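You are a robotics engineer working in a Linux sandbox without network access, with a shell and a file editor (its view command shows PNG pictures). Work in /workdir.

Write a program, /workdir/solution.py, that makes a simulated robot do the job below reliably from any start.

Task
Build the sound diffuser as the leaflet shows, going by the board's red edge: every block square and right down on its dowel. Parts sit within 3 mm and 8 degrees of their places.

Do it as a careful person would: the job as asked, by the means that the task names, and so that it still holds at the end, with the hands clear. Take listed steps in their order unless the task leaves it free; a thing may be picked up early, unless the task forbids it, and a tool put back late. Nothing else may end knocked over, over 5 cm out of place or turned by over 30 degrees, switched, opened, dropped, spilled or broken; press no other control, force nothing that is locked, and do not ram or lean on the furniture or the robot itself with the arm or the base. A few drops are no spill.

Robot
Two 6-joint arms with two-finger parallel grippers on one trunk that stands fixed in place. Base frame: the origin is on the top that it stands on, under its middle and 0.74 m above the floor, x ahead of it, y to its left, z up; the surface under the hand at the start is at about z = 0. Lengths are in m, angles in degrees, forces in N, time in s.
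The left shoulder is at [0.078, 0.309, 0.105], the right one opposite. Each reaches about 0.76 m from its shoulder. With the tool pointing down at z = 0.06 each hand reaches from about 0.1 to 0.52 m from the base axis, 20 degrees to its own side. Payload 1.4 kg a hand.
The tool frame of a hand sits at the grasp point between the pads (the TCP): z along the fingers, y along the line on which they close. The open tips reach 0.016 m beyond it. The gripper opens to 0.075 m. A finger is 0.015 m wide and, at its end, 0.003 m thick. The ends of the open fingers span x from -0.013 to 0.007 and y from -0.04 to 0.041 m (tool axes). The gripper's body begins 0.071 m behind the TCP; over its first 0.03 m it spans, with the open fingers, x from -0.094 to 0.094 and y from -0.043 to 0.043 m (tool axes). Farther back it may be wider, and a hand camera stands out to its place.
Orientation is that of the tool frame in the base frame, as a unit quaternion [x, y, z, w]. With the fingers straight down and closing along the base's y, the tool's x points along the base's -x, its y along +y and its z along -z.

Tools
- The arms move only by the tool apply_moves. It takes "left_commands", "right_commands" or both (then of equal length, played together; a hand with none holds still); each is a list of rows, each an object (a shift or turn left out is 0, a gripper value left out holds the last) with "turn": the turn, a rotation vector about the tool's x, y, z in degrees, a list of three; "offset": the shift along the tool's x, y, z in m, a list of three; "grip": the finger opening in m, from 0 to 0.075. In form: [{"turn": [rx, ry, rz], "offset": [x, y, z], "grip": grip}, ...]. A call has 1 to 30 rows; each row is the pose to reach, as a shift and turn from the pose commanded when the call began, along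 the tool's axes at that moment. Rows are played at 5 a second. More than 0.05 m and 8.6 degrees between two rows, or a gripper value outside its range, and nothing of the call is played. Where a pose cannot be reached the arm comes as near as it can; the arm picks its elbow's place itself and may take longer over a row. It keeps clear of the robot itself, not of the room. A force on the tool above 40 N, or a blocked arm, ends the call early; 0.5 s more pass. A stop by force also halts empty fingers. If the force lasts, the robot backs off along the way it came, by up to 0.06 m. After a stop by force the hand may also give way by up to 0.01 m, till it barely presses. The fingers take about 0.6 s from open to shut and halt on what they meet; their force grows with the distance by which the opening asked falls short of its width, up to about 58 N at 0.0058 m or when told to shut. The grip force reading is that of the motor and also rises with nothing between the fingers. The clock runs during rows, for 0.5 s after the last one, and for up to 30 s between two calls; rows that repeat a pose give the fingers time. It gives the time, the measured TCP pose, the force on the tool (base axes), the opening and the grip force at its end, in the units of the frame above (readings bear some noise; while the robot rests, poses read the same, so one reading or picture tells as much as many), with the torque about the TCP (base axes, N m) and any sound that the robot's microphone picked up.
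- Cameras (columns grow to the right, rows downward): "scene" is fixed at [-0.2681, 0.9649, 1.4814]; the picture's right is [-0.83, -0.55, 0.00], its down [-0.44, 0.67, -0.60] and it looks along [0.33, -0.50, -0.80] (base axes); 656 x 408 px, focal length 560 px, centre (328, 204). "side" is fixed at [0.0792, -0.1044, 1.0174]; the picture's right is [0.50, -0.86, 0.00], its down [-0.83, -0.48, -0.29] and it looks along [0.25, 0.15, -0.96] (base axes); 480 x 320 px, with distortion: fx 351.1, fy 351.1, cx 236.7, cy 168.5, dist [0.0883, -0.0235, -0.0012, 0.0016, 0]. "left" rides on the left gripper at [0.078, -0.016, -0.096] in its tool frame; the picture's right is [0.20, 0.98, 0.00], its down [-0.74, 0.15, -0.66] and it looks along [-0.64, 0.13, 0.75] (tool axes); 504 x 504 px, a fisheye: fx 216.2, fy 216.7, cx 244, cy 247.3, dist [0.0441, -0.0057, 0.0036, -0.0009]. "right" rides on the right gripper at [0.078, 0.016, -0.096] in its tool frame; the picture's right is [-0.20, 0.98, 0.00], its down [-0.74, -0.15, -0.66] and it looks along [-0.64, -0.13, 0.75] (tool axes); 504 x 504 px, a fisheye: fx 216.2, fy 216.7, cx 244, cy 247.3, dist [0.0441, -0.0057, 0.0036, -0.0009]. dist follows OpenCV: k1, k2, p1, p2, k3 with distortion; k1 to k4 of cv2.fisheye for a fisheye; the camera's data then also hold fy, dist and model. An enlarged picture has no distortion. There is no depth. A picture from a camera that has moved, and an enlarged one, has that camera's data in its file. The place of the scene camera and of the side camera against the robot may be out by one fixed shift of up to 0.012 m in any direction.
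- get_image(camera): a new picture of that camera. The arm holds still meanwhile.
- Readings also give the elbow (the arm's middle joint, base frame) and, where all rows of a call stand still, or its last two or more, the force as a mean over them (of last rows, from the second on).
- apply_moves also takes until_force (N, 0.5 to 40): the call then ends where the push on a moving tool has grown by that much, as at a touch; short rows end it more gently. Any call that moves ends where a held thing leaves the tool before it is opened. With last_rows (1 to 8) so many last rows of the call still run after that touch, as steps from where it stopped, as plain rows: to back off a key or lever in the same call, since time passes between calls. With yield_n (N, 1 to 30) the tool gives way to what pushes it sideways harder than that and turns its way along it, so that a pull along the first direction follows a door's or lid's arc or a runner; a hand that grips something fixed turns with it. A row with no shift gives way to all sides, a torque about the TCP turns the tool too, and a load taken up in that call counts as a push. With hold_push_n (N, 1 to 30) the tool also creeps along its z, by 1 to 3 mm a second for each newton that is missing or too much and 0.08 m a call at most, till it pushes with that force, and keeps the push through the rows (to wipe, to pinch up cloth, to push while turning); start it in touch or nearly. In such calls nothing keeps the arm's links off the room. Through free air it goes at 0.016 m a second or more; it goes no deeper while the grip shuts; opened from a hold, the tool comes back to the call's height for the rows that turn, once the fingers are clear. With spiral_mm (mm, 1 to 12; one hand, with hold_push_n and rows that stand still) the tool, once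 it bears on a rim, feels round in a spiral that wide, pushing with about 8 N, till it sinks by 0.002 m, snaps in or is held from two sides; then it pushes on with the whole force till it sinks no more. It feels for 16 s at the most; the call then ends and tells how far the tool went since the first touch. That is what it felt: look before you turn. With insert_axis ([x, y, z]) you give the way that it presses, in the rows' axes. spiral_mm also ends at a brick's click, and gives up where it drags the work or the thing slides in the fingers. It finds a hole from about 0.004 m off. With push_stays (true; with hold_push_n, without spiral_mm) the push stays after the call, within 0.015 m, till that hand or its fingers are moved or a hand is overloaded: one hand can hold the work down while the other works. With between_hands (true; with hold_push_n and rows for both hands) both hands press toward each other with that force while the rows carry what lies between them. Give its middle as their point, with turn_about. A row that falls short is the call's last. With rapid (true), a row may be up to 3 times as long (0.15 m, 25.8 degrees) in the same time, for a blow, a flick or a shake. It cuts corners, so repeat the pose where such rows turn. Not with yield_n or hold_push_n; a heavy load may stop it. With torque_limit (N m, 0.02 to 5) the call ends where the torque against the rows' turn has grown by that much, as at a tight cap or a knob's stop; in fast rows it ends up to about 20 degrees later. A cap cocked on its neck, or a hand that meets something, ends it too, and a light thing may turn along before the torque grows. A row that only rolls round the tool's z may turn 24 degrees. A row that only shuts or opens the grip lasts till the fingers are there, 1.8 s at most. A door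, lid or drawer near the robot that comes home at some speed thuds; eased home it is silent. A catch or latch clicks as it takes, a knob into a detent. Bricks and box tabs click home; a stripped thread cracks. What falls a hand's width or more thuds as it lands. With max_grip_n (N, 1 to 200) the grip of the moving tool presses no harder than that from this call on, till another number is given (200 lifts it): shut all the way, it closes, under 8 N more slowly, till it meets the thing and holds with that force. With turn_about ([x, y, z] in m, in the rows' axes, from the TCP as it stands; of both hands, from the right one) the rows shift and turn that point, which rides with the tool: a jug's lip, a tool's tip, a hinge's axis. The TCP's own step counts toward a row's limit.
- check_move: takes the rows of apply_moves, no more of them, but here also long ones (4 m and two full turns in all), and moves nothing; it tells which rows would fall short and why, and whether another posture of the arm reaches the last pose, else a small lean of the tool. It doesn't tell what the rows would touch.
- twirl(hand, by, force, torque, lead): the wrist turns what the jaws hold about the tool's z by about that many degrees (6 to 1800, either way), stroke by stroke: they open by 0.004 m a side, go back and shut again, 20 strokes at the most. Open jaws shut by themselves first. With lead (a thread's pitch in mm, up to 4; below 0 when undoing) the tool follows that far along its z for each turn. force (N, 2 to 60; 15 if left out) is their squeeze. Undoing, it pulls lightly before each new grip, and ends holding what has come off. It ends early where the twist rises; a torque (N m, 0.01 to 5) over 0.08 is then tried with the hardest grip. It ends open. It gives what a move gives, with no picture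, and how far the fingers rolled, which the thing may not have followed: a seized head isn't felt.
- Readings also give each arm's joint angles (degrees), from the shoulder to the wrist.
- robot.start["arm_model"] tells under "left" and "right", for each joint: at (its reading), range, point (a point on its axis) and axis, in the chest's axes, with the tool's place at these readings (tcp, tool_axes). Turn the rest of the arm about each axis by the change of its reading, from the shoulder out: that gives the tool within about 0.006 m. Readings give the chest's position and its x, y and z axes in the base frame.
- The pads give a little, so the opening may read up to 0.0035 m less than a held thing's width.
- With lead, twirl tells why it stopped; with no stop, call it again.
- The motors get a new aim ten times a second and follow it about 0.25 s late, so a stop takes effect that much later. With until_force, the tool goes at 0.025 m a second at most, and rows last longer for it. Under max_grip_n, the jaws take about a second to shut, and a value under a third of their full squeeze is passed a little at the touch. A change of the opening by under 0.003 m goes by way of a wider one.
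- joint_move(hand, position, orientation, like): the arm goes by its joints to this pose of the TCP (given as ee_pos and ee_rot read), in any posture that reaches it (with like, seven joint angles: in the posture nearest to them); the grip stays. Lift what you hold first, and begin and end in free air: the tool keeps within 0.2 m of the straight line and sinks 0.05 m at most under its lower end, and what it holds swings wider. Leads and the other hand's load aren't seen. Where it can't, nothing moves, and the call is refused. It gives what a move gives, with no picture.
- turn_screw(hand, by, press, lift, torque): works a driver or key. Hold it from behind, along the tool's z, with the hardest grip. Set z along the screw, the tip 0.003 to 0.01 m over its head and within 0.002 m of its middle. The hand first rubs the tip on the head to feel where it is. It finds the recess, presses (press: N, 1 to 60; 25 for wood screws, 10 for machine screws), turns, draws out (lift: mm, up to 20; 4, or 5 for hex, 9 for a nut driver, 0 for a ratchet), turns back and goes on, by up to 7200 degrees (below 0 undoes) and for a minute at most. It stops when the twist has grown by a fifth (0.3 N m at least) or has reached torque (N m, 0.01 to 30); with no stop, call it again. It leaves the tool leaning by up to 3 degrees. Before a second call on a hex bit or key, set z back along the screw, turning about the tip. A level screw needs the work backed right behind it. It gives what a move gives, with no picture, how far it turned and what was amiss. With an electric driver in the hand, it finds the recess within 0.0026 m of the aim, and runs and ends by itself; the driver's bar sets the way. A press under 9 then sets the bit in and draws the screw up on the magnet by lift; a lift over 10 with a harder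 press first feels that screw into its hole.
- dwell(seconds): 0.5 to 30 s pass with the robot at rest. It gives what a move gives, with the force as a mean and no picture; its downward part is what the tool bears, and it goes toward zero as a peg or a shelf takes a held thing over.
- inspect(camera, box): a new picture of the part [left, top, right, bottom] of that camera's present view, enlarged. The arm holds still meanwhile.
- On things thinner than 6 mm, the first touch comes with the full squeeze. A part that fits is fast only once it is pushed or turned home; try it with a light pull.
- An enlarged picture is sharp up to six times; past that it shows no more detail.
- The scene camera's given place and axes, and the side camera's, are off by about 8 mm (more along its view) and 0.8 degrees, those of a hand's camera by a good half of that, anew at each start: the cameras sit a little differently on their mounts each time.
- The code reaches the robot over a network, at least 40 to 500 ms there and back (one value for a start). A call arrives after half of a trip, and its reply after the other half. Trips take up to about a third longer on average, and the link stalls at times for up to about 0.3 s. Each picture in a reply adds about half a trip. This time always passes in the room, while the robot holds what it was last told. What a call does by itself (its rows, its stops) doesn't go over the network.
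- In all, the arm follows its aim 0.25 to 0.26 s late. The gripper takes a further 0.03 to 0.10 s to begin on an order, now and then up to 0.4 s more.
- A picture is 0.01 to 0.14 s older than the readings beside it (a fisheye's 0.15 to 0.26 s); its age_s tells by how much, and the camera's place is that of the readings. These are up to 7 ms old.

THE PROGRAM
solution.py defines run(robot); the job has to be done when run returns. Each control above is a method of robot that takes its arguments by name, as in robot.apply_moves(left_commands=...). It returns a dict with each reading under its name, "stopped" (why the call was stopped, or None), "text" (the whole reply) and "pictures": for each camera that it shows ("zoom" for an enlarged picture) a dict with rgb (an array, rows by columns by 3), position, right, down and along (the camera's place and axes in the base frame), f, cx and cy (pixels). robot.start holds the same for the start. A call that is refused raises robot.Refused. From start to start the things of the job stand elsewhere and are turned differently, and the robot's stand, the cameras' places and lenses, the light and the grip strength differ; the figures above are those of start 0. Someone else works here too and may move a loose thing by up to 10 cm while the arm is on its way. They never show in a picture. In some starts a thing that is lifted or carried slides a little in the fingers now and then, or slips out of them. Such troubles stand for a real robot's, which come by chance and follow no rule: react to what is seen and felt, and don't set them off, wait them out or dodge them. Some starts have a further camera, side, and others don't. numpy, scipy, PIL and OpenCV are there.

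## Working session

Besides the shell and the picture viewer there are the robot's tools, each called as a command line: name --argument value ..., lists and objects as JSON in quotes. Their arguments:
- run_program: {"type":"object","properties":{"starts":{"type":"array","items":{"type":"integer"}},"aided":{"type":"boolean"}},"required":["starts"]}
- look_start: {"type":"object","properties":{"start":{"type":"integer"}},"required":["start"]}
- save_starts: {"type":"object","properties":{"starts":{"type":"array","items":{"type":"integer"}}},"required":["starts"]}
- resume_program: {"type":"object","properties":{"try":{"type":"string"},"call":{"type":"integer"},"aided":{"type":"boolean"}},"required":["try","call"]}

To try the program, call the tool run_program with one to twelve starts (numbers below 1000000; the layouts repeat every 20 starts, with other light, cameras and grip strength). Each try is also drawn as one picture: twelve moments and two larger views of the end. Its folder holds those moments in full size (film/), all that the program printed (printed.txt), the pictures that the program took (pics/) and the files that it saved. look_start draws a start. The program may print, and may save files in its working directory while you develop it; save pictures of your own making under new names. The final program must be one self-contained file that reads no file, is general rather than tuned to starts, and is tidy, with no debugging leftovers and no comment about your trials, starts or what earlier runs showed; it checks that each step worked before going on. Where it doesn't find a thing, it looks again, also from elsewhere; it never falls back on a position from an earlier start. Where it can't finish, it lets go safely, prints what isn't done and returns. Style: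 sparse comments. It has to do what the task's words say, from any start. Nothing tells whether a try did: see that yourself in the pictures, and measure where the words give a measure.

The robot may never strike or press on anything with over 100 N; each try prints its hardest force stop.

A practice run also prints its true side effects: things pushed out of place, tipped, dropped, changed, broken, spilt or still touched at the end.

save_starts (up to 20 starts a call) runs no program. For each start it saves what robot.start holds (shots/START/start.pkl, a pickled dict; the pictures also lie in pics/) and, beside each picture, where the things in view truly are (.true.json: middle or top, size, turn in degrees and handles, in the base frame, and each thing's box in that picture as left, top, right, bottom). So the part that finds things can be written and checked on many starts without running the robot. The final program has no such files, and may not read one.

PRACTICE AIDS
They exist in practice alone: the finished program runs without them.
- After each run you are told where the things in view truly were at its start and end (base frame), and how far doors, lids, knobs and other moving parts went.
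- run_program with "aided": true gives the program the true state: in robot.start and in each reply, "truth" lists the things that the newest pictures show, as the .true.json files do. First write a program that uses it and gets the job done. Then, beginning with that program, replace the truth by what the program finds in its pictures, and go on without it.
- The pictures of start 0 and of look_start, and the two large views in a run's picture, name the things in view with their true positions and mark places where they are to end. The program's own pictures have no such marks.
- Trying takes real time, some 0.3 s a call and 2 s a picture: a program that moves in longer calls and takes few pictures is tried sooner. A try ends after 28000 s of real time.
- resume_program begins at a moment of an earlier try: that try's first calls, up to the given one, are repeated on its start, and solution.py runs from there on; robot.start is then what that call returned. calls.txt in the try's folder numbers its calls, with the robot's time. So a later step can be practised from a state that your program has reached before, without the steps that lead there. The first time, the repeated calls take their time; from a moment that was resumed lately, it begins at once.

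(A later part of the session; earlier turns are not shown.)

```bash
cd /workdir && cat src/3_arm.py src/4_scene.py
```

```text
# ---------------------------------------------------------------- an arm

MOUNTS = {"left": from_twist([0.07802, -0.01605, -0.0966, -0.59965, -0.48779, 1.30351]),
          "right": from_twist([0.07861, 0.01613, -0.09601, -0.51498, -0.63231, 1.68968])}
# A finger's outline as its hand's camera sees it; y counts from the pad.
FINGER_BACK = np.array([[3.7, 26.9, -56.2], [4.8, 7.0, -10.6], [4.4, 2.5, 16.0]]) * 1e-3
FINGER_FRONT = np.array([[4.4, 0.0, 16.0], [-5.4, -0.4, 15.5], [-18.6, -0.2, 1.7], [-56.0, 2.3, -39.6]]) * 1e-3
# Balls (x, y, z, radius) that cover a finger and the rest of the hand.
FINGER_BALLS = np.array([[-5, 1, 14, 2], [3, 1, 14, 2], [2, 3, 2, 3], [2, 4, -10, 4], [-12, 2, 5, 3], [-20, 4, -5, 5],
                         [-2, 6, -22, 7], [-2, 10, -36, 9], [-30, 6, -20, 8], [-4, 16, -54, 12], [-45, 8, -38, 10],
                         [-28, 14, -48, 12], [-64, 12, -52, 12], [-84, 12, -56, 12]]) * 1e-3
HAND_BALLS = np.array([[-5, -40, -78, 16], [-5, 40, -78, 16], [-5, 0, -78, 16], [-80, -40, -74, 16], [-80, 0, -70, 16],
                       [-80, 40, -74, 16], [-44, 0, -100, 36], [-44, 0, -160, 36], [-105, 0, -166, 42]]) * 1e-3
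# Spread of the arm's errors: its stand, joint zeros, sag at three joints, and the hand's seat.
ERROR_SPREAD = np.r_[[0.004] * 3, [0.9 * DEG] * 3, [1.5 * DEG] * 6, [1.0 * DEG] * 3, [0.002] * 3, [0.7 * DEG] * 3]
CAMERA_SPREAD = spread(1.2, 0.35)
PAD = np.array([-0.002, 0.0, 0.008])
WIDE_OPEN = 0.075
MM_DEG = np.r_[[1e3] * 3, [1 / DEG] * 3]  # DBG


def grip_width(block, hold):
    return 2 * block.half[np.abs(hold[1, :3]).argmax()]


class Trouble(Exception):
    """A step did not work."""


class Arm:
    """Poses are true ones, in the room, unless they are called read or commanded."""

    def __init__(self, robot, hand):
        self.robot, self.hand = robot, hand
        self.mount = MOUNTS[hand]
        self.errors = np.zeros(len(ERROR_SPREAD))
        self.drift = np.eye(4)
        self.balance = np.ones(3)
        self.load = self.hold = None
        self.friction = 1.0
        self._note(robot.start)
        self.commanded = self.read

    def _note(self, reply):
        j = np.array(reply[self.hand + "_joint angles"]) * DEG
        s = -1 if self.hand == "left" else 1
        by_joints = forward(self.hand, [s * j[0], j[1], j[3], j[4], s * (j[5] - np.pi / 2), s * j[6]])
        by_pose = pose(Rotation.from_quat(reply[self.hand + "_ee_rot"]).as_matrix())
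        self.read = pose(blend(by_joints, by_pose, 0.5)[:3, :3], reply[self.hand + "_ee_pos"])
        self.opening = reply[self.hand + "_gripper_width"]
        self.force = np.array(reply[self.hand + "_force"])

    def model(self, q, errors=None):
        e = self.errors if errors is None else errors
        wrist = np.sin(q[1] + q[2] + q[3])
        elbow = np.sin(q[1] + q[2] - ELBOW_BEND) + 0.25 * wrist
        sag = np.r_[0, e[12:15] * [np.sin(q[1]) + 0.55 * elbow, elbow, wrist], 0, 0]
        stand = pose(p=SHOULDERS[self.hand])
        return stand @ from_twist(e[:6]) @ inv(stand) @ forward(self.hand, q + e[6:12] + sag) @ from_twist(e[15:])

    def joints_for(self, T):
        read = T = inv(self.drift) @ T
        for _ in range(3):
            q = inverse(self.hand, read)
            if q[2] < 0:
                return q
            read = read @ inv(self.model(q)) @ T
        return inverse(self.hand, read)

    @property
    def joints(self):
        return inverse(self.hand, self.read)

    @property
    def T(self):
        return self.drift @ self.model(self.joints)

    def holds(self):
        return abs(self.opening - grip_width(self.load, self.hold) + 0.001) < 0.004

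    def carried(self):
        """The load in the tool's frame, with room for it to slide down."""
        if not self.load:
            return None
        down = -0.007 * (self.T @ self.hold)[2, :3].round()
        return Box(self.hold @ pose(p=down), self.load.half + np.abs(down))

    def outward(self, bearing, radius, z, tilt):
        return tool_pose(np.r_[SHOULDERS[self.hand][:2] + radius * rot_z(bearing)[:2, 0], z], bearing, tilt)

    def bearing(self, point):
        d = point - SHOULDERS[self.hand]
        return np.arctan2(d[1], d[0])

    def clearances(self, path, opening, things, carried=None):
        """The least gap at each posture of a path round the arm and a box carried in the tool's frame."""
        finger = FINGER_BALLS + [0, opening / 2, 0, 0]
        camera = apply(self.mount, [0, 0, -0.01])
        balls = [finger, finger * [1, -1, 1, 1], HAND_BALLS, [[*camera, 0.02], [*camera * [0.5, 0.6, 1.08], 0.012]]]
        balls = np.vstack(balls + ([np.c_[carried.lattice((3, 3, 3)), np.zeros(27)]] if carried else []))
        hand = np.array([apply(self.model(q), balls[:, :3]) for q in path])
        points = np.concatenate([hand, [link_points(self.hand, q) for q in path]], 1)
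        gaps = np.min([points[..., 2]] + [thing.distance(points) for thing in things], 0)
        gaps -= np.r_[balls[:, 3], np.full(points.shape[1] - len(balls), 0.04)]
        # The robot keeps clear of its own shoulder by its readings.
        as_read = np.array([apply(forward(self.hand, q), balls[:, :3]) for q in path])
        own = Post(SHOULDERS[self.hand], 0.069, 0.155).distance(as_read) - balls[:, 3]
        return np.minimum(gaps.min(1), own.min(1))

    def within_reach(self, T):
        """Joint angles for T, leaned outward as far as the wrist needs and drawn in as far as the elbow needs."""
        ahead, side, _ = rot_z(self.bearing(T[:3, 3])).T
        lean = Rotation.from_rotvec(-2 * DEG * side).as_matrix()
        for _ in range(30):
            q = self.joints_for(T)
            if joint_margin(q) > 1.5 * DEG:
                return q
            too_far = q[2] < JOINT_LOW[2] + 1.5 * DEG
            T = pose(T[:3, :3], T[:3, 3] - 0.005 * ahead) if too_far else pose(lean @ T[:3, :3], T[:3, 3])
        return None

    def play(self, reads, grip=None, free=True, **options):
        """Commands these poses one after another and tells why the move was stopped, if it was."""
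        for first in range(0, len(reads), 30):
            rows = []
            for T in reads[first:first + 30]:
                v = to_twist(inv(self.commanded) @ T)
                rows.append({"offset": v[:3].tolist(), "turn": (v[3:] / DEG).tolist()})
                if grip is not None:
                    rows[-1]["grip"] = float(grip)
            try:
                reply = self.robot.apply_moves(**{self.hand + "_commands": rows}, **options)
            except self.robot.Refused as refusal:
                raise Trouble(f"a move was refused ({refusal})") from None
            self._note(reply)
            if reply["stopped"]:
                print("    STOP", self.hand, reply["stopped"])  # DBG
                self.commanded = self.read
                return reply["stopped"]
            self.commanded = T
            if free:
                # Rows count from the last command, so this makes the next ones take up part of the lag.
                self.commanded = blend(T, self.read, 0.6)
                self.friction += 0.1 * (abs(self.force[2]) - self.friction)
        return None

    def read_for(self, T):
        q = self.joints_for(T)
        if joint_margin(q) < 0:
            raise Trouble("a pose is out of reach")
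        return forward(self.hand, q)

    def line(self, *goals, step=0.02, rest=0, **options):
        reads = [self.commanded]
        for goal in map(self.read_for, goals):
            start = reads[-1]
            v = to_twist(inv(start) @ goal)
            count = int(max(norm(v[:3]) / step, norm(v[3:]) / (5 * DEG))) + 1
            reads += [blend(start, goal, (i + 1) / count) for i in range(count)]
        return self.play(reads[1:] + reads[-1:] * rest, **options)

    def move(self, *goals, **options):
        if self.line(*goals, **options):
            raise Trouble("the arm was stopped")

    def feel(self, goal, step, force=8):
        """A straight move that ends at a touch."""
        return self.line(goal, step=step, free=False, until_force=float(min(force + 3 * self.friction, 32)))

    def grip(self, opening, **options):
        return self.play([self.commanded], grip=opening, free=False, **options)

    def settle(self, T, point=(0, 0, 0), tolerance=0.0005, tries=3):
        """Goes to T again and again till the given point of the tool is there."""
        for _ in range(tries):
            now = self.T
            miss = (apply(now, point) - apply(T, point)) * [1, 1, 0.3]
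            if norm(miss) < tolerance and norm(to_twist(inv(now) @ T)[3:]) < 0.8 * DEG:
                break
            self.move(T)

    def rise(self, height, **options):
        """Goes straight up, and leans outward only where the wrist needs it."""
        path = [self.within_reach(raised(self.T, dz)) for dz in np.linspace(0, height, int(height / 0.012) + 2)[1:]]
        return self.play([forward(self.hand, q) for q in itertools.takewhile(lambda q: q is not None, path)], **options)

    def route(self, T, boxes, opening):
        """The lowest way to T that keeps clear of the boxes, as joint angles."""
        start, goal = inverse(self.hand, self.commanded), self.joints_for(T)
        if joint_margin(goal) < 0:
            return None
        ends, best = (self.model(start), T), (np.inf, None)
        low = min(E[2, 3] for E in ends)
        for height in np.arange(low, max(0.3, low + 0.1), 0.02):
            vias = [self.within_reach(raised(E, height - E[2, 3])) for E in ends if height > E[2, 3] + 0.002]
            if any(q is None for q in vias):
                continue
            stops = [start, *vias, goal]
            path = np.vstack([np.linspace(a, b, int(np.abs(a - b).max() / (2 * DEG)) + 2)
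                              for a, b in zip(stops, stops[1:])])
            gaps = self.clearances(path, opening, boxes, self.carried())
            gone = np.r_[0, np.cumsum(np.abs(np.diff(path, axis=0)).max(1))]
            wanted = np.minimum(0.018, np.minimum(gaps[0] + 0.05 * gone, gaps[-1] + 0.05 * (gone[-1] - gone)) - 0.003)
            if (gaps >= wanted).all():
                return path
            risk = np.exp(-gaps / 0.003).sum()
            if risk < best[0] and gaps.min() > min(gaps[0], gaps[-1], 0.004) - 0.003:
                best = (risk, path)
        return best[1]

    def travel(self, T, boxes, grip=None):
        self.drift = np.eye(4)
        path = self.route(T, boxes, max(self.opening, grip or 0))
        if path is None:
            raise Trouble("there is no clear way")
        reads = [self.commanded] + [forward(self.hand, q) for q in path[1:]]
        steps = np.array([to_twist(inv(a) @ b) for a, b in zip(reads, reads[1:])])
        cost = np.r_[0, np.cumsum(np.maximum(norm(steps[:, :3]) / 0.032, norm(steps[:, 3:]) / (7.5 * DEG)) + 1e-6)]
        pace = np.r_[0.4, np.ones(int(cost[-1])), 0.6, 0.25]
        at = np.interp(np.cumsum(pace) / pace.sum() * cost[-1], cost, np.arange(len(reads)))
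        rows = [blend(reads[int(t)], reads[int(t) + 1], t % 1) for t in at[:-1]]
        if self.play(rows + reads[-1:] * 2, grip):
            raise Trouble("the arm was stopped on its way")

    def look(self):
        view = View(self.robot.get_image(camera=self.hand)["pictures"][self.hand], self.balance)
        return self.adopt(view)

    def zoom(self, box):
        view = View(self.robot.inspect(camera=self.hand, box=[int(b) for b in box])["pictures"]["zoom"], self.balance)
        return self.adopt(view)

    def adopt(self, view):
        view.arm, view.opening = self, self.opening
        self.read = view.read_T @ inv(MOUNTS[self.hand])
        view.joints = self.joints
        self.locate(view)
        return view

    def locate(self, view):
        """Sets the pose of a view from this hand, and masks the hand out of it."""
        view.T = self.mount
        view.unmasked = view.__dict__.get("unmasked", view.free)
        hand = np.zeros(view.free.shape, np.uint8)
        for side in (-1, 1):
            finger = (np.vstack([FINGER_BACK, FINGER_FRONT]) + [0, view.opening / 2, 0]) * [1, side, 1]
            root = np.vstack([finger[[0, 6]], finger[[0, 6]] - [0, 0, 0.03]])
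            for part in (finger[1:6], np.vstack([finger[[1, 5]], root])):
                cv2.fillConvexPoly(hand, view.outline(part), 1)
        body = Box(pose(p=(-0.044, 0, -0.13)), (0.052, 0.07, 0.078))
        cv2.fillConvexPoly(hand, view.outline(body.lattice()), 1)
        margin = 31 if self.mount is MOUNTS[self.hand] else 7
        view.free = view.unmasked * (1 - cv2.dilate(hand, np.ones((margin, margin))))
        view.T = self.drift @ self.model(view.joints) @ self.mount

    def find_fingers(self, views):
        """Learns how the camera sits on the hand from the fingers' outline in the mean of its pictures."""
        first = views[0]
        view = View({"rgb": np.mean([v.rgb for v in views], 0), "f": first.focal[0], "fy": first.focal[1],
                     "cx": first.centre[0] + 0.5, "cy": first.centre[1] + 0.5, "model": first.lens, "dist": first.dist,
                     **dict(zip(("right", "down", "along", "position"), MOUNTS[self.hand][:3].T))})

        def marks(view, T):
            found = []
            for side, (chain, inward) in itertools.product((-1, 1), ((FINGER_BACK, -1), (FINGER_FRONT, 1))):
                points = (chain + [0, first.opening / 2, 0]) * [1, side, 1]
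                found += [edge_marks(view, T, a, b, (0, side * inward, 0), SHORT) for a, b in zip(points, points[1:])]
            return np.vstack(found)

        cov = carry_spread(view.T, spread(4, 0.3))
        fit = max((Fit([view], marks, np.eye(4), cov, (reach, reach / 2, 4, 2)) for reach in (30, 20, 10)),
                  key=lambda f: f.support)
        print("  fingers", self.hand, round(fit.support, 2), (fit.twist[:3] * 1e3).round(1))  # DBG
        if fit.support > 0.6:
            self.mount = inv(fit.T) @ view.T
        return fit.support > 0.6


def calibrate(arms, sightings, board):
    """Fits the arms' errors and the board's pose to sightings (view, board in its camera, covariance)."""
    count = len(ERROR_SPREAD)
    weights = [np.linalg.cholesky(np.linalg.inv(cov + carry_spread(inv(seen), spread(0.5, 0.15)))).T
               for _, seen, cov in sightings]

    def board_at(x):
        return board @ pose(rot_z(x[-1] * 10 * DEG), (x[-3] * 0.05, x[-2] * 0.05, 0))

    def residuals(x):
        errors = {arm: x[i * count:(i + 1) * count] * ERROR_SPREAD for i, arm in enumerate(arms)}
        to_board = inv(board_at(x))
        return np.concatenate([W @ to_twist(to_board @ v.arm.model(v.joints, errors[v.arm]) @ v.arm.mount @ seen)
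                               for (v, seen, _), W in zip(sightings, weights)] + [x])

    x = np.r_[np.concatenate([arm.errors / ERROR_SPREAD for arm in arms]), 0, 0, 0]
    for loss in ("soft_l1", "cauchy"):
        result = least_squares(residuals, x, loss=loss, f_scale=2.5, max_nfev=15, ftol=1e-3)
        x = result.x
< truncated lines 298-365 >
...he point, if there is one."""
        heading = arm.bearing(point) + turn
        for back, z, tilt in itertools.product((0.07, 0.12, 0.02, 0.18, 0.25), (0.19, 0.23, 0.27), (26, 34, 42)):
            T = tool_pose(np.r_[point[:2] - back * rot_z(heading)[:2, 0], z], heading, tilt * DEG)
            if self.is_clear(arm, T):
                return T
        return None

    def look_round(self, point, turns=(-30, 30)):
        arm = next((arm for arm in self.arms if arm.load), None) or min(
            self.arms, key=lambda arm: norm(point - SHOULDERS[arm.hand]) - 0.08 * (arm is self.active))
        vantages = (self.vantage(arm, point, turn * DEG) for turn in turns)
        return [self.view_from(arm, T) for T in vantages if T is not None]

    # The first look round

    def survey(self):
        for arm in self.arms:
            arm.move(tool_pose(np.r_[arm.T[:2, 3], 0.175], heading_of(arm.T), 14 * DEG), grip=WIDE_OPEN)
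        self.park(self.arms[0])
        views = []
        for arm in self.arms[::-1]:
            ring = [self.view_from(arm, arm.outward(b * DEG, 0.2, 0.23, 28 * DEG)) for b in RINGS[arm.hand]]
            if not arm.find_fingers(ring):
                ring += [self.view_from(arm, arm.outward(b * DEG, 0.24, 0.19, 18 * DEG)) for b in RINGS[arm.hand]]
                arm.find_fingers(ring)
            views += ring
        for view in views:
            view.arm.locate(view)
        page, H = self.read_leaflet(views)
        self.leaflet = leaflet_box(page, H)
        views += self.find_board(views)
        for arm in self.arms:
            views += [self.view_from(arm, T) for T in self.board_vantages(arm)]
        self.calibrate(views)
        page.arm.locate(page)
        self.leaflet = leaflet_box(page, H)
        hints = self.take_stock(views)
        self.search(hints + [np.array([0.35, y, 0]) for y in (0.5, 0.65, -0.15, -0.3)])
        self.clutter = Cloud(clutter(views, self.blocks, self.board_box(), (0.08, -0.42), (0.52, 0.72)))

    def read_leaflet(self, views):
        for arm in self.arms:
            sheets = [(box, view) for view in views if view.arm is arm for box in sheet_boxes(view)]
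            spots = [((r - l) * (b - t), v.eye + 0.4 * v.rays(((l + r) / 2, (t + b) / 2))) for (l, t, r, b), v in sheets]
            bearing = arm.bearing(max((spot for spot in spots if spot[1][0] > 0.35), key=lambda spot: spot[0],
                                      default=(0, np.array([0.5, 0, 0])))[1])
            for turn, radius in ((0, 0.24), (-12, 0.2), (12, 0.26), (-30, 0.24), (30, 0.24)):
                T = arm.outward(np.clip(bearing + turn * DEG, -1, 1), radius, 0.25, 50 * DEG)
                for l, t, r, b in sheet_boxes(self.view_from(arm, T)):
                    page = arm.zoom((max(l - 8, 0), max(t - 8, 0), min(r + 8, 503), min(b + 8, 503)))
                    self.plan, H = read_plan(page)
                    if self.plan:
                        print("  plan", ["".join("KOGW"[self.plan[i, j]] for i in range(6)) for j in (2, 1, 0)])  # DBG
                        return page, H
        raise Trouble("the leaflet's plan could not be read")

    @staticmethod
    def sight_bare_board(view):
        score, T = find_bare_board(view)
        fit = fit_bare_board(view, T, spread(15, 4), (14, 8, 4, 2)) if score > 0.3 else None
        return fit if fit and fit.support > 0.94 and fit.count > 50 else None

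    def find_board(self, views):
        more = []
        others = [(arm, arm.outward(b * DEG, 0.27, 0.26, 30 * DEG)) for arm in self.arms for b in (-50, -20, 15, 50)]
        while True:
            fits = [fit for fit in map(self.sight_bare_board, more[-1:] or views) if fit]
            if fits:
                self.board = levelled(max(fits, key=lambda fit: fit.count).T)
                return more
            if not others:
                raise Trouble("the board was not found")
            more.append(self.view_from(*others.pop(0)))

    def board_vantages(self, arm, count=6):
        """Postures as unlike each other as can be, all with the board in view."""
        rng = np.random.default_rng(0)
        top = apply(self.board, grid(-BOARD_HALF, BOARD_HALF + 0.01, 0.055, BOARD_TOP).reshape(-1, 3))
        options = []
        for tried in range(6000):
            T = arm.outward(*rng.uniform((-1.5, 0.15, 0.17, 0.14), (1.5, 0.5, 0.3, 0.73)))
            T[:3, :3] = rot_z(rng.uniform(-0.9, 0.9)) @ T[:3, :3]
            rays = unit(apply(inv(T @ arm.mount), top))
            if (((rays[:, 2] > 0.5) & (rays[:, 1] < -0.12)).mean() > 0.85 and T[0, 3] > 0.14
                    and norm(T[:3, 3] - self.board[:3, 3]) < 0.33 + 0.1 * (tried > 4000) and self.is_clear(arm, T, 0.03)):
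                options.append(T)
            if len(options) >= (80 if tried < 3000 else 20):
                break
        if not options:
            return []
        joints = np.array([arm.joints_for(T) for T in options])
        chosen = [0]
        for _ in range(count):
            chosen.append(norm(joints[:, None] - joints[chosen]).min(1).argmax())
        return [options[i] for i in sorted(set(chosen[1:]), key=lambda i: joints[i, 0])]

    def calibrate(self, views):
        """Learns each arm's errors and each camera's colour cast from the views of the bare board."""
        cells = np.array(list(CELLS.values()))
        for rough in (True, False):
            near = [view for view in views
                    if view.shows(apply(self.board, cells)).mean() > 0.6 and norm(view.eye - self.board[:3, 3]) < 0.56]
            fits = [self.sight_bare_board(view) if rough else fit_bare_board(view, self.board, spread(5, 1.5), (6, 3, 2))
                    for view in near]
            sightings = [(view, inv(view.T) @ fit.T, fit.cov) for view, fit in zip(near, fits) if fit and fit.support > 0.85]
            if len(sightings) < 4:
                raise Trouble("the board was not seen well enough")
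            self.board, residuals = calibrate(self.arms, sightings, self.board)
            print("  calibration", "".join(v.arm.hand[0] for v, _, _ in sightings), residuals.max().round(1))  # DBG
            for arm in self.arms:
                wood = [sample(view.smooth, view.to_pixels(apply(seen, cells + [0.02, 0.02, 0])))
                        for view, seen, _ in sightings if view.arm is arm]
                if wood:
                    colour = np.median(np.vstack(wood), 0)
                    arm.balance = arm.balance * np.exp([0.15, 0, -0.34]) * colour[1] / colour
            for view in views:
                view.arm.locate(view)
                view.set_balance(view.arm.balance)

    # Finding blocks

    def take_stock(self, views):
        """Adds missing blocks that stand in the views, and gives the places that are worth a closer look."""
        judge, found = Judge(views, self.resting()), []
        for kind in self.missing() if views else ():
            for place in standing_candidates(views, kind, (0.08, -0.5), (0.64, 0.82)):
                judge.views = nearest_views(views, np.r_[place, HEIGHTS[kind]], (), 4)
                if (judge.views and all(post.distance(np.r_[place, 0]) > 0.03 for post in ROBOT)
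                        and all(box.distance(np.r_[place, 0.01]) > 0.005 for box in [self.board_box()] + self.resting())):
                    found.append((*judge.standing(kind, np.r_[place, HEIGHTS[kind] / 2 + 0.003], 0.015), kind))
        hints = []
        for score, fit, kind in sorted(found, key=lambda f: -f[0]):
            block = Block(kind, levelled(fit.T, fit.T[2, 3]))
            if score > 0.28 and block.gap(self.resting()) > -0.005:
                if score > 0.47 and fit.support > 0.68 and kind in self.missing():
                    self.blocks.append(block)
                else:
                    hints.append(block.middle * [1, 1, 0])
        print("  stock", len(self.blocks), self.missing(), len(hints))  # DBG
        return hints

    def search(self, points):
        """Looks round each of these points in turn while blocks are missing."""
        looked = []
        for point in points:
            if not self.missing():
                return
            if any(norm(point - other) < 0.09 for other in looked):
                continue
            looked.append(point)
            views, known = self.look_round(point, (-50, 0, 50)), list(self.blocks)
            if len(views) < 3:
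                views += self.look_round(point, (25, -25))
            self.forget_absent(views)
            self.take_stock(views)
            for kind in self.missing() if len(views) > 1 else ():
                while kind in self.missing() and self.add_fallen(views, kind, point):
                    pass
            for block in self.blocks:
                if block not in known:
                    block.doubt = -0.5 * block.upright()
                    self.find_hole(views, block)

    def add_fallen(self, views, kind, point):
        score, fit = Judge(views, self.resting() + [self.board_box(BOARD_TOP - 0.003)]).anyhow(kind, point, 0.16)
        print("  fallen", NAMES[kind], round(score, 2), fit and (round(float(fit.support), 2), fit.count, fit.T[:3, 3].round(3), fit.T[:3, 2].round(2)))  # DBG
        if score < 0.45 or fit.support < 0.7:
            return False
        block = Block(kind, fit.T if fit.T[2, 2] > 0 else fit.T @ pose(rot_x(np.pi)))
        if block.gap(self.resting() + ROBOT) < -0.007:
            return False
        self.blocks.append(block)
        return True

    def find_hole(self, views, block):
        """Turns a stray block's frame over if its hole shows at the other end, and tells whether it did."""
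        if block.doubt is None:
            return False
        block.doubt = 0.6 * block.doubt + hole_at_top(views, block, self.resting(block))
        print("    doubt", round(block.doubt, 2))  # DBG
        if block.doubt <= 0:
            return False
        block.T, block.doubt = block.T @ pose(rot_x(np.pi)), -block.doubt
        return True

    def forget_absent(self, views, within=0.4):
        """Strikes off the loose blocks that the views should show and do not."""
        gone = []
        for block in self.loose():
            fits = {view: fit_block([view], block.kind, block.T, spread(2.5, (1, 1, 3)), self.resting(block))
                    for view in views if norm(view.eye - block.middle) < within}
            clear = [view for view, fit in fits.items() if fit.count > 30]
            if clear and not (any(fits[view].support > 0.68 for view in clear)
                              or any(self.sight_block(view, block) for view in clear)):
                print("  absent", NAMES[block.kind], block.middle.round(3))  # DBG
                gone.append(block)
        self.blocks = [block for block in self.blocks if block not in gone]
        return gone

    # Close looks

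    def assembly_marks(self, view, T, without=None):
        blocks = [Block(b.kind, T @ b.on_board) for b in self.placed().values() if b is not without]
        others = self.loose() + [without] * bool(without)
        if view.arm.load:
            others.append(Block(view.arm.load.kind, view.T @ inv(view.arm.mount) @ view.arm.hold))
        marks = [unhidden(view, board_marks(view, T, self.open_cells()), blocks + others)]
        for block in blocks:
            marks.append(unhidden(view, box_marks(view, block.T, block.half, block.kind, feet=False),
                                  [b for b in blocks + others if b is not block]))
        return np.vstack(marks)

    def sight_board(self, view, without=None):
        """Finds the board, also if it was moved, and corrects the arm by it; tells whether it was seen."""
        def fit_from(T, mm, deg, reaches):
            cov = carry_spread(inv(T) @ view.T, CAMERA_SPREAD) + spread((mm, mm, 0), (0, 0, deg))
            return Fit([view], lambda v, P: self.assembly_marks(v, P, without), T, cov, reaches)

        fit = fit_from(self.board, 1.5, 0.6, (6, 3, 2))
        print("    board %.2f/%d" % (fit.support, fit.count), (fit.twist * MM_DEG).round(1))  # DBG
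        if fit.support < 0.75 and fit.count:
            moved = moved_poses(view, self.board, self.assembly_marks(view, self.board, without))
            fit = max([fit] + [fit_from(T, 5, 3, (10, 5, 3, 2)) for T in moved], key=lambda f: f.support * (f.count > 50))
            print("    board again %.2f/%d" % (fit.support, fit.count), (to_twist(inv(self.board) @ fit.T) * MM_DEG).round(1))  # DBG
        if fit.support < 0.65 or fit.count < 25:
            return False
        self.board = levelled(fit.T)
        for block in self.placed().values():
            block.T = self.board @ block.on_board
        view.arm.drift = self.board @ inv(fit.T) @ view.arm.drift
        view.T = self.board @ inv(fit.T) @ view.T
        return True

    def sight_load(self, view):
        """Finds how the block sits in the fingers, also if it slid; tells whether it was seen."""
        arm, kind, others = view.arm, view.arm.load.kind, self.resting()
        tool = view.T @ inv(arm.mount)

        def fit_from(hold, mm, deg, reaches):
            cov = carry_spread(inv(hold) @ pose(p=PAD), spread((mm, 0.8, mm), (0.4, deg, 0.4)))
            return fit_block([view], kind, tool @ hold, cov, others, reaches)

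        fit = fit_from(arm.hold, 1.2, 0.3, (5, 3, 2))
        print("    load %.2f/%d" % (fit.support, fit.count), (fit.twist * MM_DEG).round(1))  # DBG
        if fit.support < 0.85 or abs(fit.twist[3:]).max() > 0.7 * DEG or norm(fit.twist[:3]) > 0.003:
            slides = poses([rot_y(a * DEG) for a in range(-36, 37, 2)], Box(pose(p=PAD), (0.016, 0, 0.02)).lattice((17, 1, 21)))
            _, T = Judge([view], others).best(kind, tool @ slides @ pose(p=-PAD) @ arm.hold)
            slid = max((fit_from(hold, 3, 3, (6, 3, 2)) for hold in (arm.hold, inv(tool) @ T)), key=lambda f: f.support)
            print("    load again %.2f/%d" % (slid.support, slid.count), (to_twist(inv(tool @ arm.hold) @ slid.T) * MM_DEG).round(1))  # DBG
            if slid.support > fit.support + 0.05:
                fit = slid
        if fit.support > 0.6:
            arm.hold = inv(tool) @ fit.T
        return fit.support > 0.6

    def sight_block(self, view, block):
        """Finds a loose block near where it was; tells whether it was seen."""
        judge = Judge([view], self.resting(block))
        turns = [rot_z(a * DEG) @ block.T[:3, :3] for a in range(-12, 13, 4)]
        score, T = judge.best(block.kind, poses(turns, Box(pose(p=block.middle), (0.01, 0.01, 0.002)).lattice((11, 11, 3))))
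        lean = 0.4 if block.T[2, 2] > 0.9995 else 2
        fit = judge.fit(block.kind, T, spread(2, (lean, lean, 4)))
        print("    block %.2f %.2f/%d" % (score, fit.support, fit.count), ((fit.T - block.T)[:3, 3] * 1e3).round(1))  # DBG
        if score + fit.support < 1.18:
            return False
        block.T = levelled(fit.T, fit.T[2, 3]) if fit.T[2, 2] > 0.9995 else fit.T
        return True
```

```bash
cd /workdir && sed -n 295,302p src/3_arm.py; sed -n 1,66p src/4_scene.py
```

```text
    for loss in ("soft_l1", "cauchy"):
        result = least_squares(residuals, x, loss=loss, f_scale=2.5, max_nfev=15, ftol=1e-3)
        x = result.x
    for i, arm in enumerate(arms):
        arm.errors = x[i * count:(i + 1) * count] * ERROR_SPREAD
    return board_at(x), norm(result.fun[:6 * len(sightings)].reshape(-1, 6))


# ---------------------------------------------------------------- what stands where

RINGS = {"left": (70, 35, -5, -45), "right": (-10, 25, 60)}
PARKED = {"left": 50 * DEG, "right": -15 * DEG}
ROBOT = [Post(np.zeros(2), 0.05, 1.0)] + [Post(shoulder, 0.062, 0.15) for shoulder in SHOULDERS.values()]
UNSEEN = Box(pose(p=(0.6, 0, 0)), (0.45, 1.0, 0.115))


class Scene:
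    """Finds the board, the leaflet and the blocks with the hands' cameras and keeps track of them."""

    def __init__(self, robot):
        self.arms = [Arm(robot, hand) for hand in SHOULDERS]
        self.board = self.plan = self.leaflet = self.clutter = self.active = None
        self.blocks = []
        robot.job = self  # DBG

    def board_box(self, top=BOARD_TOP):
        return Box(raised(self.board, top / 2), (*BOARD_HALF, top / 2))

    def placed(self):
        return {block.cell: block for block in self.blocks if block.cell}

    def open_cells(self):
        return [cell for cell in CELLS if cell not in self.placed()]

    def resting(self, without=None):
        return [block for block in self.blocks if block not in (without, *(arm.load for arm in self.arms))]

    def loose(self):
        return [block for block in self.resting() if not block.cell]

    def missing(self):
        have = [block.kind for block in self.blocks]
        return [kind for kind in range(4) if list(self.plan.values()).count(kind) > have.count(kind)]

    def obstacles(self, without=None):
        things = ROBOT + [self.leaflet] * bool(self.leaflet)
        if not self.clutter:
            return things + [UNSEEN]
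        dowels = [Post(apply(self.board, CELLS[cell]), DOWEL_RADIUS, BOARD_TOP + DOWEL) for cell in self.open_cells()]
        return things + [self.board_box(), self.clutter] + dowels + self.resting(without)

    def park(self, arm):
        arm.travel(arm.outward(PARKED[arm.hand], 0.2, 0.23, 28 * DEG), self.obstacles())

    def use(self, arm):
        if self.active not in (None, arm):
            self.park(self.active)
        self.active = arm

    def view_from(self, arm, T):
        self.use(arm)
        arm.travel(T, self.obstacles())
        return arm.look()

    def is_clear(self, arm, T, gap=0.025):
        q = arm.joints_for(T)
        return (joint_margin(q) > 4 * DEG
                and arm.clearances([q], arm.opening, self.obstacles(), arm.carried())[0] > gap)

    def vantage(self, arm, point, turn):
        """A pose from which the hand's camera looks down on the point, if there is one."""
        heading = arm.bearing(point) + turn
        for back, z, tilt in itertools.product((0.07, 0.12, 0.02, 0.18, 0.25), (0.19, 0.23, 0.27), (26, 34, 42)):
            T = tool_pose(np.r_[point[:2] - back * rot_z(heading)[:2, 0], z], heading, tilt * DEG)
```

```bash
cd /workdir && cat src/5_job.py
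```

```text
# ---------------------------------------------------------------- choosing moves

APPROACH = 0.032
HOVER = 0.028
RELEASE = 0.05
TILTS = np.array([-24, -19, -11, -2, 6, 14, 20, 25, 30, 38]) * DEG
# Tilts of the hand at which a block is taken, and by how much it is then tipped over.
TIPS = np.array([(-42, 90), (-38, 90), (48, -90), (52, -90)]) * DEG
QUARTERS = np.arange(4) * np.pi / 2
# Shifts at which a block is offered to its dowel, one after another.
PROBES = np.array([(0, 0), (-1.8, 0), (1.8, 0), (0, 1.8), (0, -1.8), (-3.2, 0), (3.2, 0)]) * 1e-3
SPOTS = grid((0.15, -0.34), (0.46, 0.65), 0.02, 0.002).reshape(-1, 3)

# The pads' depth under the upper face, their shift toward an end, the open fingers' play, and how good all that is.
Grip = namedtuple("Grip", "depth shift play worth")
SEATING_GRIPS = [Grip(0.022, 0, 0.018, 1.0), Grip(0.011, 0, 0.018, 0.8), Grip(0.011, 0, 0.01, 0.5)]
ANY_GRIPS = [Grip(depth, shift, play, worth - 0.1 * abs(shift)) for shift in (0, -1, 1)
             for depth, play, worth in ((0.014, 0.018, 1.0), (0.007, 0.016, 0.7), (0.002, 0.009, 0.4))]
# The block sits in the tool's frame at hold; goal is its pose at the end, on cell or, with none, on the table.
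Move = namedtuple("Move", "merit arm block side tilt grip hold goal cell")


def touching(cell, other):
    return np.abs(np.subtract(cell, other)).max() == 1


def alike(A, B):
    return norm((A - B)[:3, 3]) < 0.02 and abs(wrap(heading_of(A) - heading_of(B))) < 30 * DEG


def hold_for(block, side, tilt, grip):
    """A block's pose in the frame of a hand that grips it from above."""
    S = block.resting_frame() @ rot_z(side)
    length, _, height = block.half @ np.abs(S)
    point = (grip.shift * min(length - 0.008, 0.03), 0, max(height - grip.depth, 0.001))
    return pose(p=PAD) @ inv(pose(S) @ tool_pose(point, 0, tilt))


def opening_for(move):
    return grip_width(move.block, move.hold) + move.grip.play


def set_down(kind, R, spot):
    """A block, turned about as R says, as it would rest on a spot."""
    block = Block(kind, pose(R))
    S = block.resting_frame()
    block.T = pose(rot_z(yaw_of(R @ S)) @ S.T, spot + [0, 0, np.abs(S[:, 2]) @ block.half])
    return block


def both(merit, other):
    return 0.9 * min(merit, other) + 0.1 * merit * other


def by_merit(moves):
    return sorted(moves, key=lambda move: -move.merit)


def best_move(moves, least):
    return max((move for move in moves if move and move.merit > least), key=lambda move: move.merit, default=None)


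class Planner(Scene):
    def __init__(self, robot):
        super().__init__(robot)
        self.missed_grasps, self.missed_seats = [], []

    def seat(self, cell, yaw):
        """The pose of a block on this cell, square to the board and nearest to the yaw."""
        middle = apply(self.board, CELLS[cell] + [0, 0, HEIGHTS[self.plan[cell]] / 2])
        return pose(rot_z(yaw + wrap(yaw_of(self.board) - yaw, np.pi / 2)), middle)

    def rim(self, cell):
        """How high above the board the things round a cell reach."""
        return max([DOWEL] + [HEIGHTS[block.kind] for other, block in self.placed().items() if touching(cell, other)])

    @staticmethod
    def merit(arm, T, opening, rise, things):
        """How good a tool pose and the straight way up from it are: up to 1, and below 0 if they won't do."""
        ends = []
        for dz in (0, rise):
            ends.append(arm.joints_for(raised(T, dz)))
            if joint_margin(ends[-1]) < 3 * DEG:
                return -1.0
        gap = arm.clearances(np.linspace(*ends, 4), opening, things).min()
        askew = abs(wrap(heading_of(T) - arm.bearing(T[:3, 3]))) / np.pi
        ease = 1 - 0.3 * askew - 0.25 * np.tanh(2 * abs(tilt_of(T) - 20 * DEG))
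        return min(min(map(joint_margin, ends)) / (14 * DEG), gap / 0.004, 1) * ease

    def grasps(self, block, things, tilts=TILTS, grips=ANY_GRIPS):
        """The grasps on a block that will do, as moves with no goal."""
        neighbours = [thing for thing in things if isinstance(thing, Block) and thing.distance(block.middle) < 0.15]
        found = []
        for arm, tilt, side, grip in itertools.product(self.arms, tilts, QUARTERS, grips):
            move = Move(0, arm, block, side, tilt, grip, hold_for(block, side, tilt, grip), None, None)
            T, opening = block.T @ inv(move.hold), opening_for(move)
            merit = self.merit(arm, T, opening, grip.depth + 0.04, things) if opening < WIDE_OPEN else 0
            if merit > 0:
                eye = (raised(T, grip.depth + APPROACH) @ arm.mount)[:3, 3]
                hidden = np.any([box.entry(eye, block.lattice() - eye, 0) < 1 for box in neighbours], 0).mean()
                misses = sum(other is arm and alike(T, missed) for other, missed in self.missed_grasps)
                found.append(move._replace(merit=merit * grip.worth * (1 - 0.5 * hidden) * 0.6 ** misses))
        return found

    def seatings(self, kind, things):
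        """For each arm, tilt and grip, the best way to set a block of this kind on a cell: (merit, tool pose, cell)."""
        strays = [thing for thing in things if thing in self.loose()]
        ways, later = {}, {}
        cells = [cell for cell in self.open_cells() if self.plan[cell] == kind]
        for cell in cells:
            block = Block(kind, self.seat(cell, 0))
            if any(stray.gap([Box(block.T, (*block.half[:2], 0.3))]) < 0.001 for stray in strays):
                continue
            ways[cell] = []
            for arm, tilt, grip, side in itertools.product(self.arms, TILTS, SEATING_GRIPS, QUARTERS):
                T = block.T @ inv(hold_for(block, side, tilt, grip))
                merit = self.merit(arm, raised(T, -0.001), RELEASE + 0.004, self.rim(cell) + 0.012, things)
                ways[cell] += [(merit, (arm, tilt, grip), T)] * int(merit > 0)
            crowd = things + [Block(kind, self.seat(other, 0)) for other in cells if touching(cell, other)]
            later[cell] = max([self.merit(how[0], T, RELEASE + 0.004, HEIGHTS[kind] + 0.011, crowd) + 0.01 * merit
                               for merit, how, T in sorted(ways[cell], key=lambda way: -way[0])[:18]], default=1)
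        best = {}
        for cell in ways:
            # A cell waits for a neighbour that would be hard to reach over it.
            waits = any(touching(cell, other) and later[other] < min(later[cell], 0.4) for other in ways)
            for merit, how, T in ways[cell]:
                merit *= (0.15 if waits else 1) * 0.6 ** self.missed_seats.count((*how[:2], cell))
                if merit > best.get(how, (0,))[0]:
                    best[how] = (merit, T, cell)
        return best

    def to_cell(self, block, seatings, things):
        moves = []
        for move in self.grasps(block, things, grips=SEATING_GRIPS) if block.upright() else ():
            if (move.arm, move.tilt, move.grip) in seatings:
                merit, T, cell = seatings[move.arm, move.tilt, move.grip]
                moves.append(move._replace(merit=both(merit, move.merit), goal=T @ move.hold, cell=cell))
        return best_move(moves, 0)

    def free_spots(self, things, near, count):
        """Bare places on the table or a tray, roomy and near the given point."""
        room = np.min([thing.distance(SPOTS + [0, 0, 0.005]) + 0.012 * (thing is self.clutter) for thing in things], 0)
        worth = np.where(room > 0.046, np.minimum(room, 0.08) - 0.15 * norm((SPOTS - near)[:, :2]), -np.inf)
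        spots = []
        while len(spots) < count and np.isfinite(worth.max()):
            spots.append(SPOTS[worth.argmax()])
            worth[norm(SPOTS - spots[-1]) < 0.05] = -np.inf
        return spots

    def to_spots(self, move, tip, spots, things):
        """Ways to put a gripped block down, tipped over by that angle, best first."""
        pick = move.block.T @ inv(move.hold)
        R = pick[:3, :3] @ rot_y(-tip) @ move.hold[:3, :3]
        moves = []
        for spot, turn in itertools.product(spots, np.arange(-100, 101, 25) * DEG):
            there = set_down(move.block.kind, rot_z(move.arm.bearing(spot) + turn - heading_of(pick)) @ R, spot)
            merit = self.merit(move.arm, there.T @ inv(move.hold), opening_for(move), 0.05, things)
            if merit > 0 and there.gap(things) > 0.001:
                moves.append(move._replace(merit=both(merit, move.merit), goal=there.T))
        return moves

    def easiest_grasp(self, block, things):
        return best_move(self.grasps(block, things, TILTS[5:], ANY_GRIPS[:1]), 0)

    def to_upright(self, block, spots, things):
        """The best move that tips a block a quarter turn nearer to upright."""
        moves = []
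        for tilt, tip in TIPS:
            grasps = [move for move in self.grasps(block, things, [tilt])
                      if (block.T @ inv(move.hold))[2, :3] @ rot_y(-tip) @ move.hold[:3, 2] > block.T[2, 2] + 0.3]
            for move in by_merit(grasps)[:3]:
                moves += self.to_spots(move, tip, spots, things)
        return self.with_sequel(moves, lambda after: self.easiest_grasp(after, things))

    def to_better_place(self, block, spots, things, next_move):
        """The best move that puts a block down where the next move is a good one."""
        grasps = {(move.arm, move.side, move.tilt > 0): move for move in by_merit(self.grasps(block, things))[::-1]}
        moves = [move for grasp in grasps.values() for move in self.to_spots(grasp, 0, spots, things)]
        return self.with_sequel(moves, next_move)

    @staticmethod
    def with_sequel(moves, next_move):
        """The best of these moves, each rated together with the move that would follow it."""
        best, tried = None, []
        for move in by_merit(moves):
            if len(tried) > 60 or (best and best.merit > min(move.merit, 0.65)):
                break
            if all(np.abs(move.goal - goal).max() > 0.25 or norm((move.goal - goal)[:3, 3]) > 0.01 for goal in tried):
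                tried.append(move.goal)
                after = next_move(Block(move.block.kind, move.goal))
                best = best_move([best, after and move._replace(merit=min(move.merit, after.merit - 0.1))], 0)
        return best

    def choose(self):
        """The next move: fallen blocks are set upright first, then the shortest kind goes on."""
        kind = min(self.plan[cell] for cell in self.open_cells())
        astray = [block for block in self.loose() if not block.upright() or block.gap([self.board_box(0.3)]) < 0]
        due = sorted((block for block in self.loose() if block.kind == kind and block not in astray),
                     key=lambda block: block.middle[1])
        seatings = self.seatings(kind, self.obstacles())

        @functools.cache
        def direct(block):
            things = self.obstacles(block)
            if not block.upright():
                return self.to_upright(block, self.free_spots(things, block.middle, 6), things)
            if block.kind == kind:
                return self.to_cell(block, self.seatings(kind, things) if block in astray else seatings, things)
            return None

        @functools.cache
        def by_a_spot(block):
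            things = self.obstacles(block)
            spots = self.free_spots(things, np.array([0.25, 0.0, 0]), 6)
            if not block.upright():
                return self.to_better_place(block, spots + self.free_spots(things, block.middle, 4), things,
                                            lambda after: self.to_upright(after, [after.middle * [1, 1, 0]], things))
            if block.kind == kind and block not in astray:
                return self.to_better_place(block, spots, things, lambda after: self.to_cell(after, seatings, things))
            return aside(block)

        @functools.cache
        def aside(block):
            things, spots = self.obstacles(block), self.free_spots(self.obstacles(), block.middle, 6)
            return self.to_better_place(block, spots, things, lambda after: self.easiest_grasp(after, things))

        def in_the_way(blocks, least):
            """The other blocks without which one of these could be gripped."""
            for block in blocks:
                things = self.obstacles(block)
                near = [other for other in self.loose() if other is not block and block.gap([other]) < 0.08]
                if not best_move(self.grasps(block, things), least):
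                    yield from (other for other in near if best_move(
                        self.grasps(block, [thing for thing in things if thing is not other]), least))

        for blocks, least in itertools.product((astray, due), (0.45, 0.28, 0.13, 0)):
            options = itertools.chain(map(direct, blocks), map(by_a_spot, blocks),
                                      map(aside, in_the_way(blocks, least + 0.1) if least < 0.4 else ()))
            for move in options:
                if best_move([move], least):
                    return move
        raise Trouble(f"no {NAMES[kind]} block can be {'reached' if due or astray else 'found'}")


# ---------------------------------------------------------------- doing them

class Job(Planner):
    def __init__(self, robot):
        super().__init__(robot)
        self.lost_at = []

    def pick(self, move):
        arm, block = move.arm, move.block
        self.use(arm)
        arm.travel(raised(block.T @ inv(move.hold), move.grip.depth + APPROACH), self.obstacles(), opening_for(move))
        view = arm.look()
        if not self.sight_block(view, block):
            self.blocks.remove(block)
            self.lost_at.append(block.middle)
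            raise Trouble("a block is not where it was")
        gone = self.forget_absent([view], 0.25)
        if gone:
            self.lost_at += [other.middle for other in gone]
            raise Trouble("a block beside it has been moved")
        if self.find_hole([view], block):
            raise Trouble("a block is the other way round")
        T = block.T @ inv(move.hold)
        arm.settle(raised(T, move.grip.depth + 0.016), PAD, move.grip.play / 5)
        arm.move(T, step=0.007)
        if arm.T[2, 3] > T[2, 3] + 0.007:
            raise Trouble("the fingers met something")
        arm.settle(T, PAD, 0.0015, 2)
        hold = inv(arm.T) @ block.T
        arm.grip(0.0)
        print("    gripped", arm.opening, (to_twist(inv(T) @ arm.T) * MM_DEG).round(1))  # DBG
        if abs(arm.opening - grip_width(block, move.hold) + 0.001) > 0.004:
            raise Trouble("the grip missed")
        # The pads square the block and centre it; only its place and turn in their plane remain.
        arm.load, arm.hold = block, from_twist(to_twist(hold @ inv(move.hold)) * [1, 0, 1, 0, 1, 0]) @ move.hold
        hemmed = [other.top() - block.bottom() for other in self.resting() if block.gap([other]) < 0.008]
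        if arm.rise(max([0.014] + hemmed) + 0.006) or not arm.holds():
            raise Trouble("the block did not come up")

    def sight(self, arm):
        if not arm.holds():
            raise Trouble("the block slipped out")
        view = arm.look()
        if not self.sight_board(view):
            raise Trouble("the board is not where it was")
        if not self.sight_load(view):
            raise Trouble("the block is not seen in the fingers")

    def place(self, move):
        arm, block, cell = move.arm, move.block, move.cell
        foot, rim, yaw = np.array([0, 0, -block.half[2]]), self.rim(cell), yaw_of(move.goal)

        def above(height, shift=(0, 0)):
            return pose(p=rot_z(heading_of(arm.T)) @ [*shift, height]) @ self.seat(cell, yaw) @ inv(arm.hold)

        def offset():
            return apply(arm.T @ arm.hold, foot) - apply(self.board, CELLS[cell])

        def show(label):  # DBG
            print("    %-8s" % label, (offset() * 1e3).round(1), (to_twist(inv(self.seat(cell, yaw)) @ arm.T @ arm.hold)[3:] / DEG).round(1), arm.force)  # DBG

        def lower(force):
            """Between the neighbours, down to the dowel's top."""
            arm.settle(above(rim + 0.004), apply(arm.hold, foot), 0.0015)
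            show("rim")  # DBG
            arm.feel(above(DOWEL + 0.005), 0.005, force)
            show("between")  # DBG
            self.sight(arm)
            return offset()[2] < DOWEL + 0.009

        def thread(shift, force):
            arm.settle(above(DOWEL + 0.004, shift), apply(arm.hold, foot), 0.001)
            show("dowel")  # DBG
            if arm.feel(above(-0.004, shift), 0.0035, force) and offset()[2] < 0.007 and arm.holds():
                show("touch")  # DBG
                arm.line(above(-0.004, shift), step=0.003, free=False)
            show("home")  # DBG
            if not arm.holds():
                raise Trouble("the block slipped out")
            return offset()[2] < 0.003

        for attempt in range(5):
            if attempt and offset()[2] < rim + 0.01:
                arm.rise(rim + 0.015 - offset()[2])
            hover = arm.within_reach(above(rim + HOVER))
            if hover is None:
                raise Trouble("the block cannot be set on as it is held")
            arm.travel(arm.model(hover), self.obstacles())
            self.sight(arm)
            show("hover")  # DBG
            if self.merit(arm, above(0), RELEASE, rim + 0.005, self.obstacles()) < -0.3:
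                raise Trouble("the block cannot be set on as it is held")
            force = 8 + 3 * attempt
            if norm(offset()[:2]) > 0.03 or not lower(force):
                continue
            if any(thread(shift, force) for shift in PROBES[:1 + 2 * attempt]):
                break
        else:
            self.missed_seats += [(arm, move.tilt, cell)] * 2
            raise Trouble("the block would not go on its dowel")
        arm.grip(RELEASE)
        arm.load = None
        self.count_as_placed(block, cell, self.seat(cell, yaw))
        arm.rise(move.grip.depth + 0.025)
        view = arm.look()
        if not self.sight_board(view, block) or not self.check_seat(view, block):
            raise Trouble("a block does not sit right")

    def count_as_placed(self, block, cell, T):
        block.cell, block.T, block.on_board = cell, T, inv(self.board) @ T

    def check_seat(self, view, block):
        """Whether a block sits square and right down; if not, it counts as loose again."""
        fit = fit_block([view], block.kind, block.T, spread((0.7, 0.7, 3), (0.3, 0.3, 5)), self.resting(block), (8, 4, 2))
        seat = self.seat(block.cell, yaw_of(fit.T))
        off = to_twist(inv(seat) @ fit.T)
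        print("    placed %.2f/%d" % (fit.support, fit.count), (off * MM_DEG).round(1))  # DBG
        if fit.support < 0.6:
            self.blocks.remove(block)
            self.lost_at.append(block.middle)
            return False
        if norm(off[:3]) > 0.0035 or abs(off[5]) > 5 * DEG:
            block.cell, block.T = None, fit.T
            return False
        self.count_as_placed(block, block.cell, seat @ from_twist(off * [0.5, 0.5, 0, 0, 0, 1]))
        return True

    def put_down(self, move):
        arm, block = move.arm, move.block
        arm.travel(raised(move.goal, 0.022) @ inv(arm.hold), self.obstacles())
        if not arm.holds():
            raise Trouble("the block slipped out")
        self.sight_load(arm.look())
        arm.move(raised(move.goal, 0.01) @ inv(arm.hold), raised(move.goal, -0.004) @ inv(arm.hold), step=0.004, free=False)
        print("    down", ((arm.T @ arm.hold - move.goal)[:3, 3] * 1e3).round(1), arm.force)  # DBG
        block.T = pose(move.goal[:3, :3], (arm.T @ arm.hold)[:3, 3] + [0, 0, 0.001])
        arm.grip(opening_for(move))
        arm.load = None
        arm.rise(block.top() + 0.025 - apply(arm.T, PAD)[2])

    def perform(self, move):
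        T = move.block.T @ inv(move.hold)  # DBG
        print(move.arm.hand, NAMES[move.block.kind], move.block.middle.round(3), round(heading_of(T) / DEG), round(tilt_of(T) / DEG), move.cell or move.goal[:3, 3].round(3), round(heading_of(move.goal @ inv(move.hold)) / DEG), round(tilt_of(move.goal @ inv(move.hold)) / DEG), "merit %.2f friction %.1f call" % (move.merit, move.arm.friction), move.arm.robot.n)  # DBG
        try:
            self.pick(move)
        except Trouble:
            self.missed_grasps.append((move.arm, move.block.T @ inv(move.hold)))
            raise
        if move.cell:
            self.place(move)
        else:
            self.put_down(move)

    def let_go(self):
        """Takes the working hand up and, if it holds a block, puts that down on a free place."""
        arm = self.active
        if arm.load and not arm.holds():
            self.blocks.remove(arm.load)
            self.lost_at.append(arm.T[:3, 3])
            arm.load = None
        if not arm.load and arm.opening < 0.045:
            arm.grip(0.05)
        arm.rise(max(0.03, 0.16 - arm.T[2, 3]))
        if arm.load:
            arm.load.T, things = arm.T @ arm.hold, self.obstacles()
            held = Move(1.0, arm, arm.load, None, None, ANY_GRIPS[0], arm.hold, None, None)
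            move = best_move(self.to_spots(held, 0, self.free_spots(things, arm.T[:3, 3], 10), things), 0)
            if not move:
                raise Trouble("there is no place to put the block down")
            self.put_down(move)

    def inspect_board(self, turns=(-25, 25)):
        """Looks the board over and checks each block on it in the view that shows it best."""
        views = [view for view in self.look_round(self.board[:3, 3], turns) if self.sight_board(view)]
        if not views:
            raise Trouble("the board was not found again")
        for block, cell in itertools.product(self.loose(), self.open_cells()):
            seat = self.seat(cell, yaw_of(block.T))
            off = to_twist(inv(seat) @ block.T)
            if block.kind == self.plan[cell] and norm(off[:3]) < 0.005 and norm(off[3:]) < 6 * DEG:
                self.count_as_placed(block, cell, seat)
        for block in list(self.placed().values()):
            others = self.resting(block)
            counts = [len(unhidden(view, box_marks(view, block.T, block.half, block.kind), others, 0.002)) for view in views]
            if max(counts) >= 25:
                self.check_seat(views[np.argmax(counts)], block)

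    def recover(self):
        self.let_go()
        points = [p * [1, 1, 0] for p in self.lost_at[::-1]] or [self.active.T[:3, 3] * [1, 1, 0]]
        if not self.missing():
            points += [block.middle for block in self.forget_absent(self.look_round(points[0]))]
        if self.board_box(1).distance(points[0]) < 0.05:
            for view in self.look_round(self.board[:3, 3], (0,)):
                self.sight_board(view)
        around = [points[0] + 0.14 * rot_z(a)[:, 0] for a in QUARTERS]
        self.search(points + around + [np.array([0.3, y, 0]) for y in np.arange(0.6, -0.4, -0.18)])
        if self.board_box(1).distance(points[0]) < 0.05:
            self.inspect_board()
        self.lost_at = []

    def build(self):
        self.survey()
        troubles, in_a_row = 0, 0
        while True:
            try:
                if in_a_row or self.lost_at:
                    self.recover()
                if not self.open_cells():
                    self.inspect_board()
                    if not self.open_cells():
                        return
                    continue
                self.perform(self.choose())
                in_a_row = 0
                if len(self.placed()) >= LIMIT: return  # DBG
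            except Trouble as trouble:
                print("  TROUBLE", trouble, "call", self.active.robot.n)  # DBG
                troubles, in_a_row = troubles + 1, in_a_row + 1
                if troubles > 40 or in_a_row > 6:
                    raise

    def finish(self):
        for _ in range(3):
            try:
                if self.active and self.clutter and self.open_cells():
                    self.let_go()
                if self.active:
                    self.park(self.active)
                return
            except Trouble as trouble:
                print(f"The hand is not clear yet: {trouble}.")


def run(robot):
    job = Job(robot)
    try:
        job.build()
    except Trouble as trouble:
        print(f"Not done: {trouble}. Dowels without their block (column, row from the red edge): {job.open_cells()}")
    job.finish()
```

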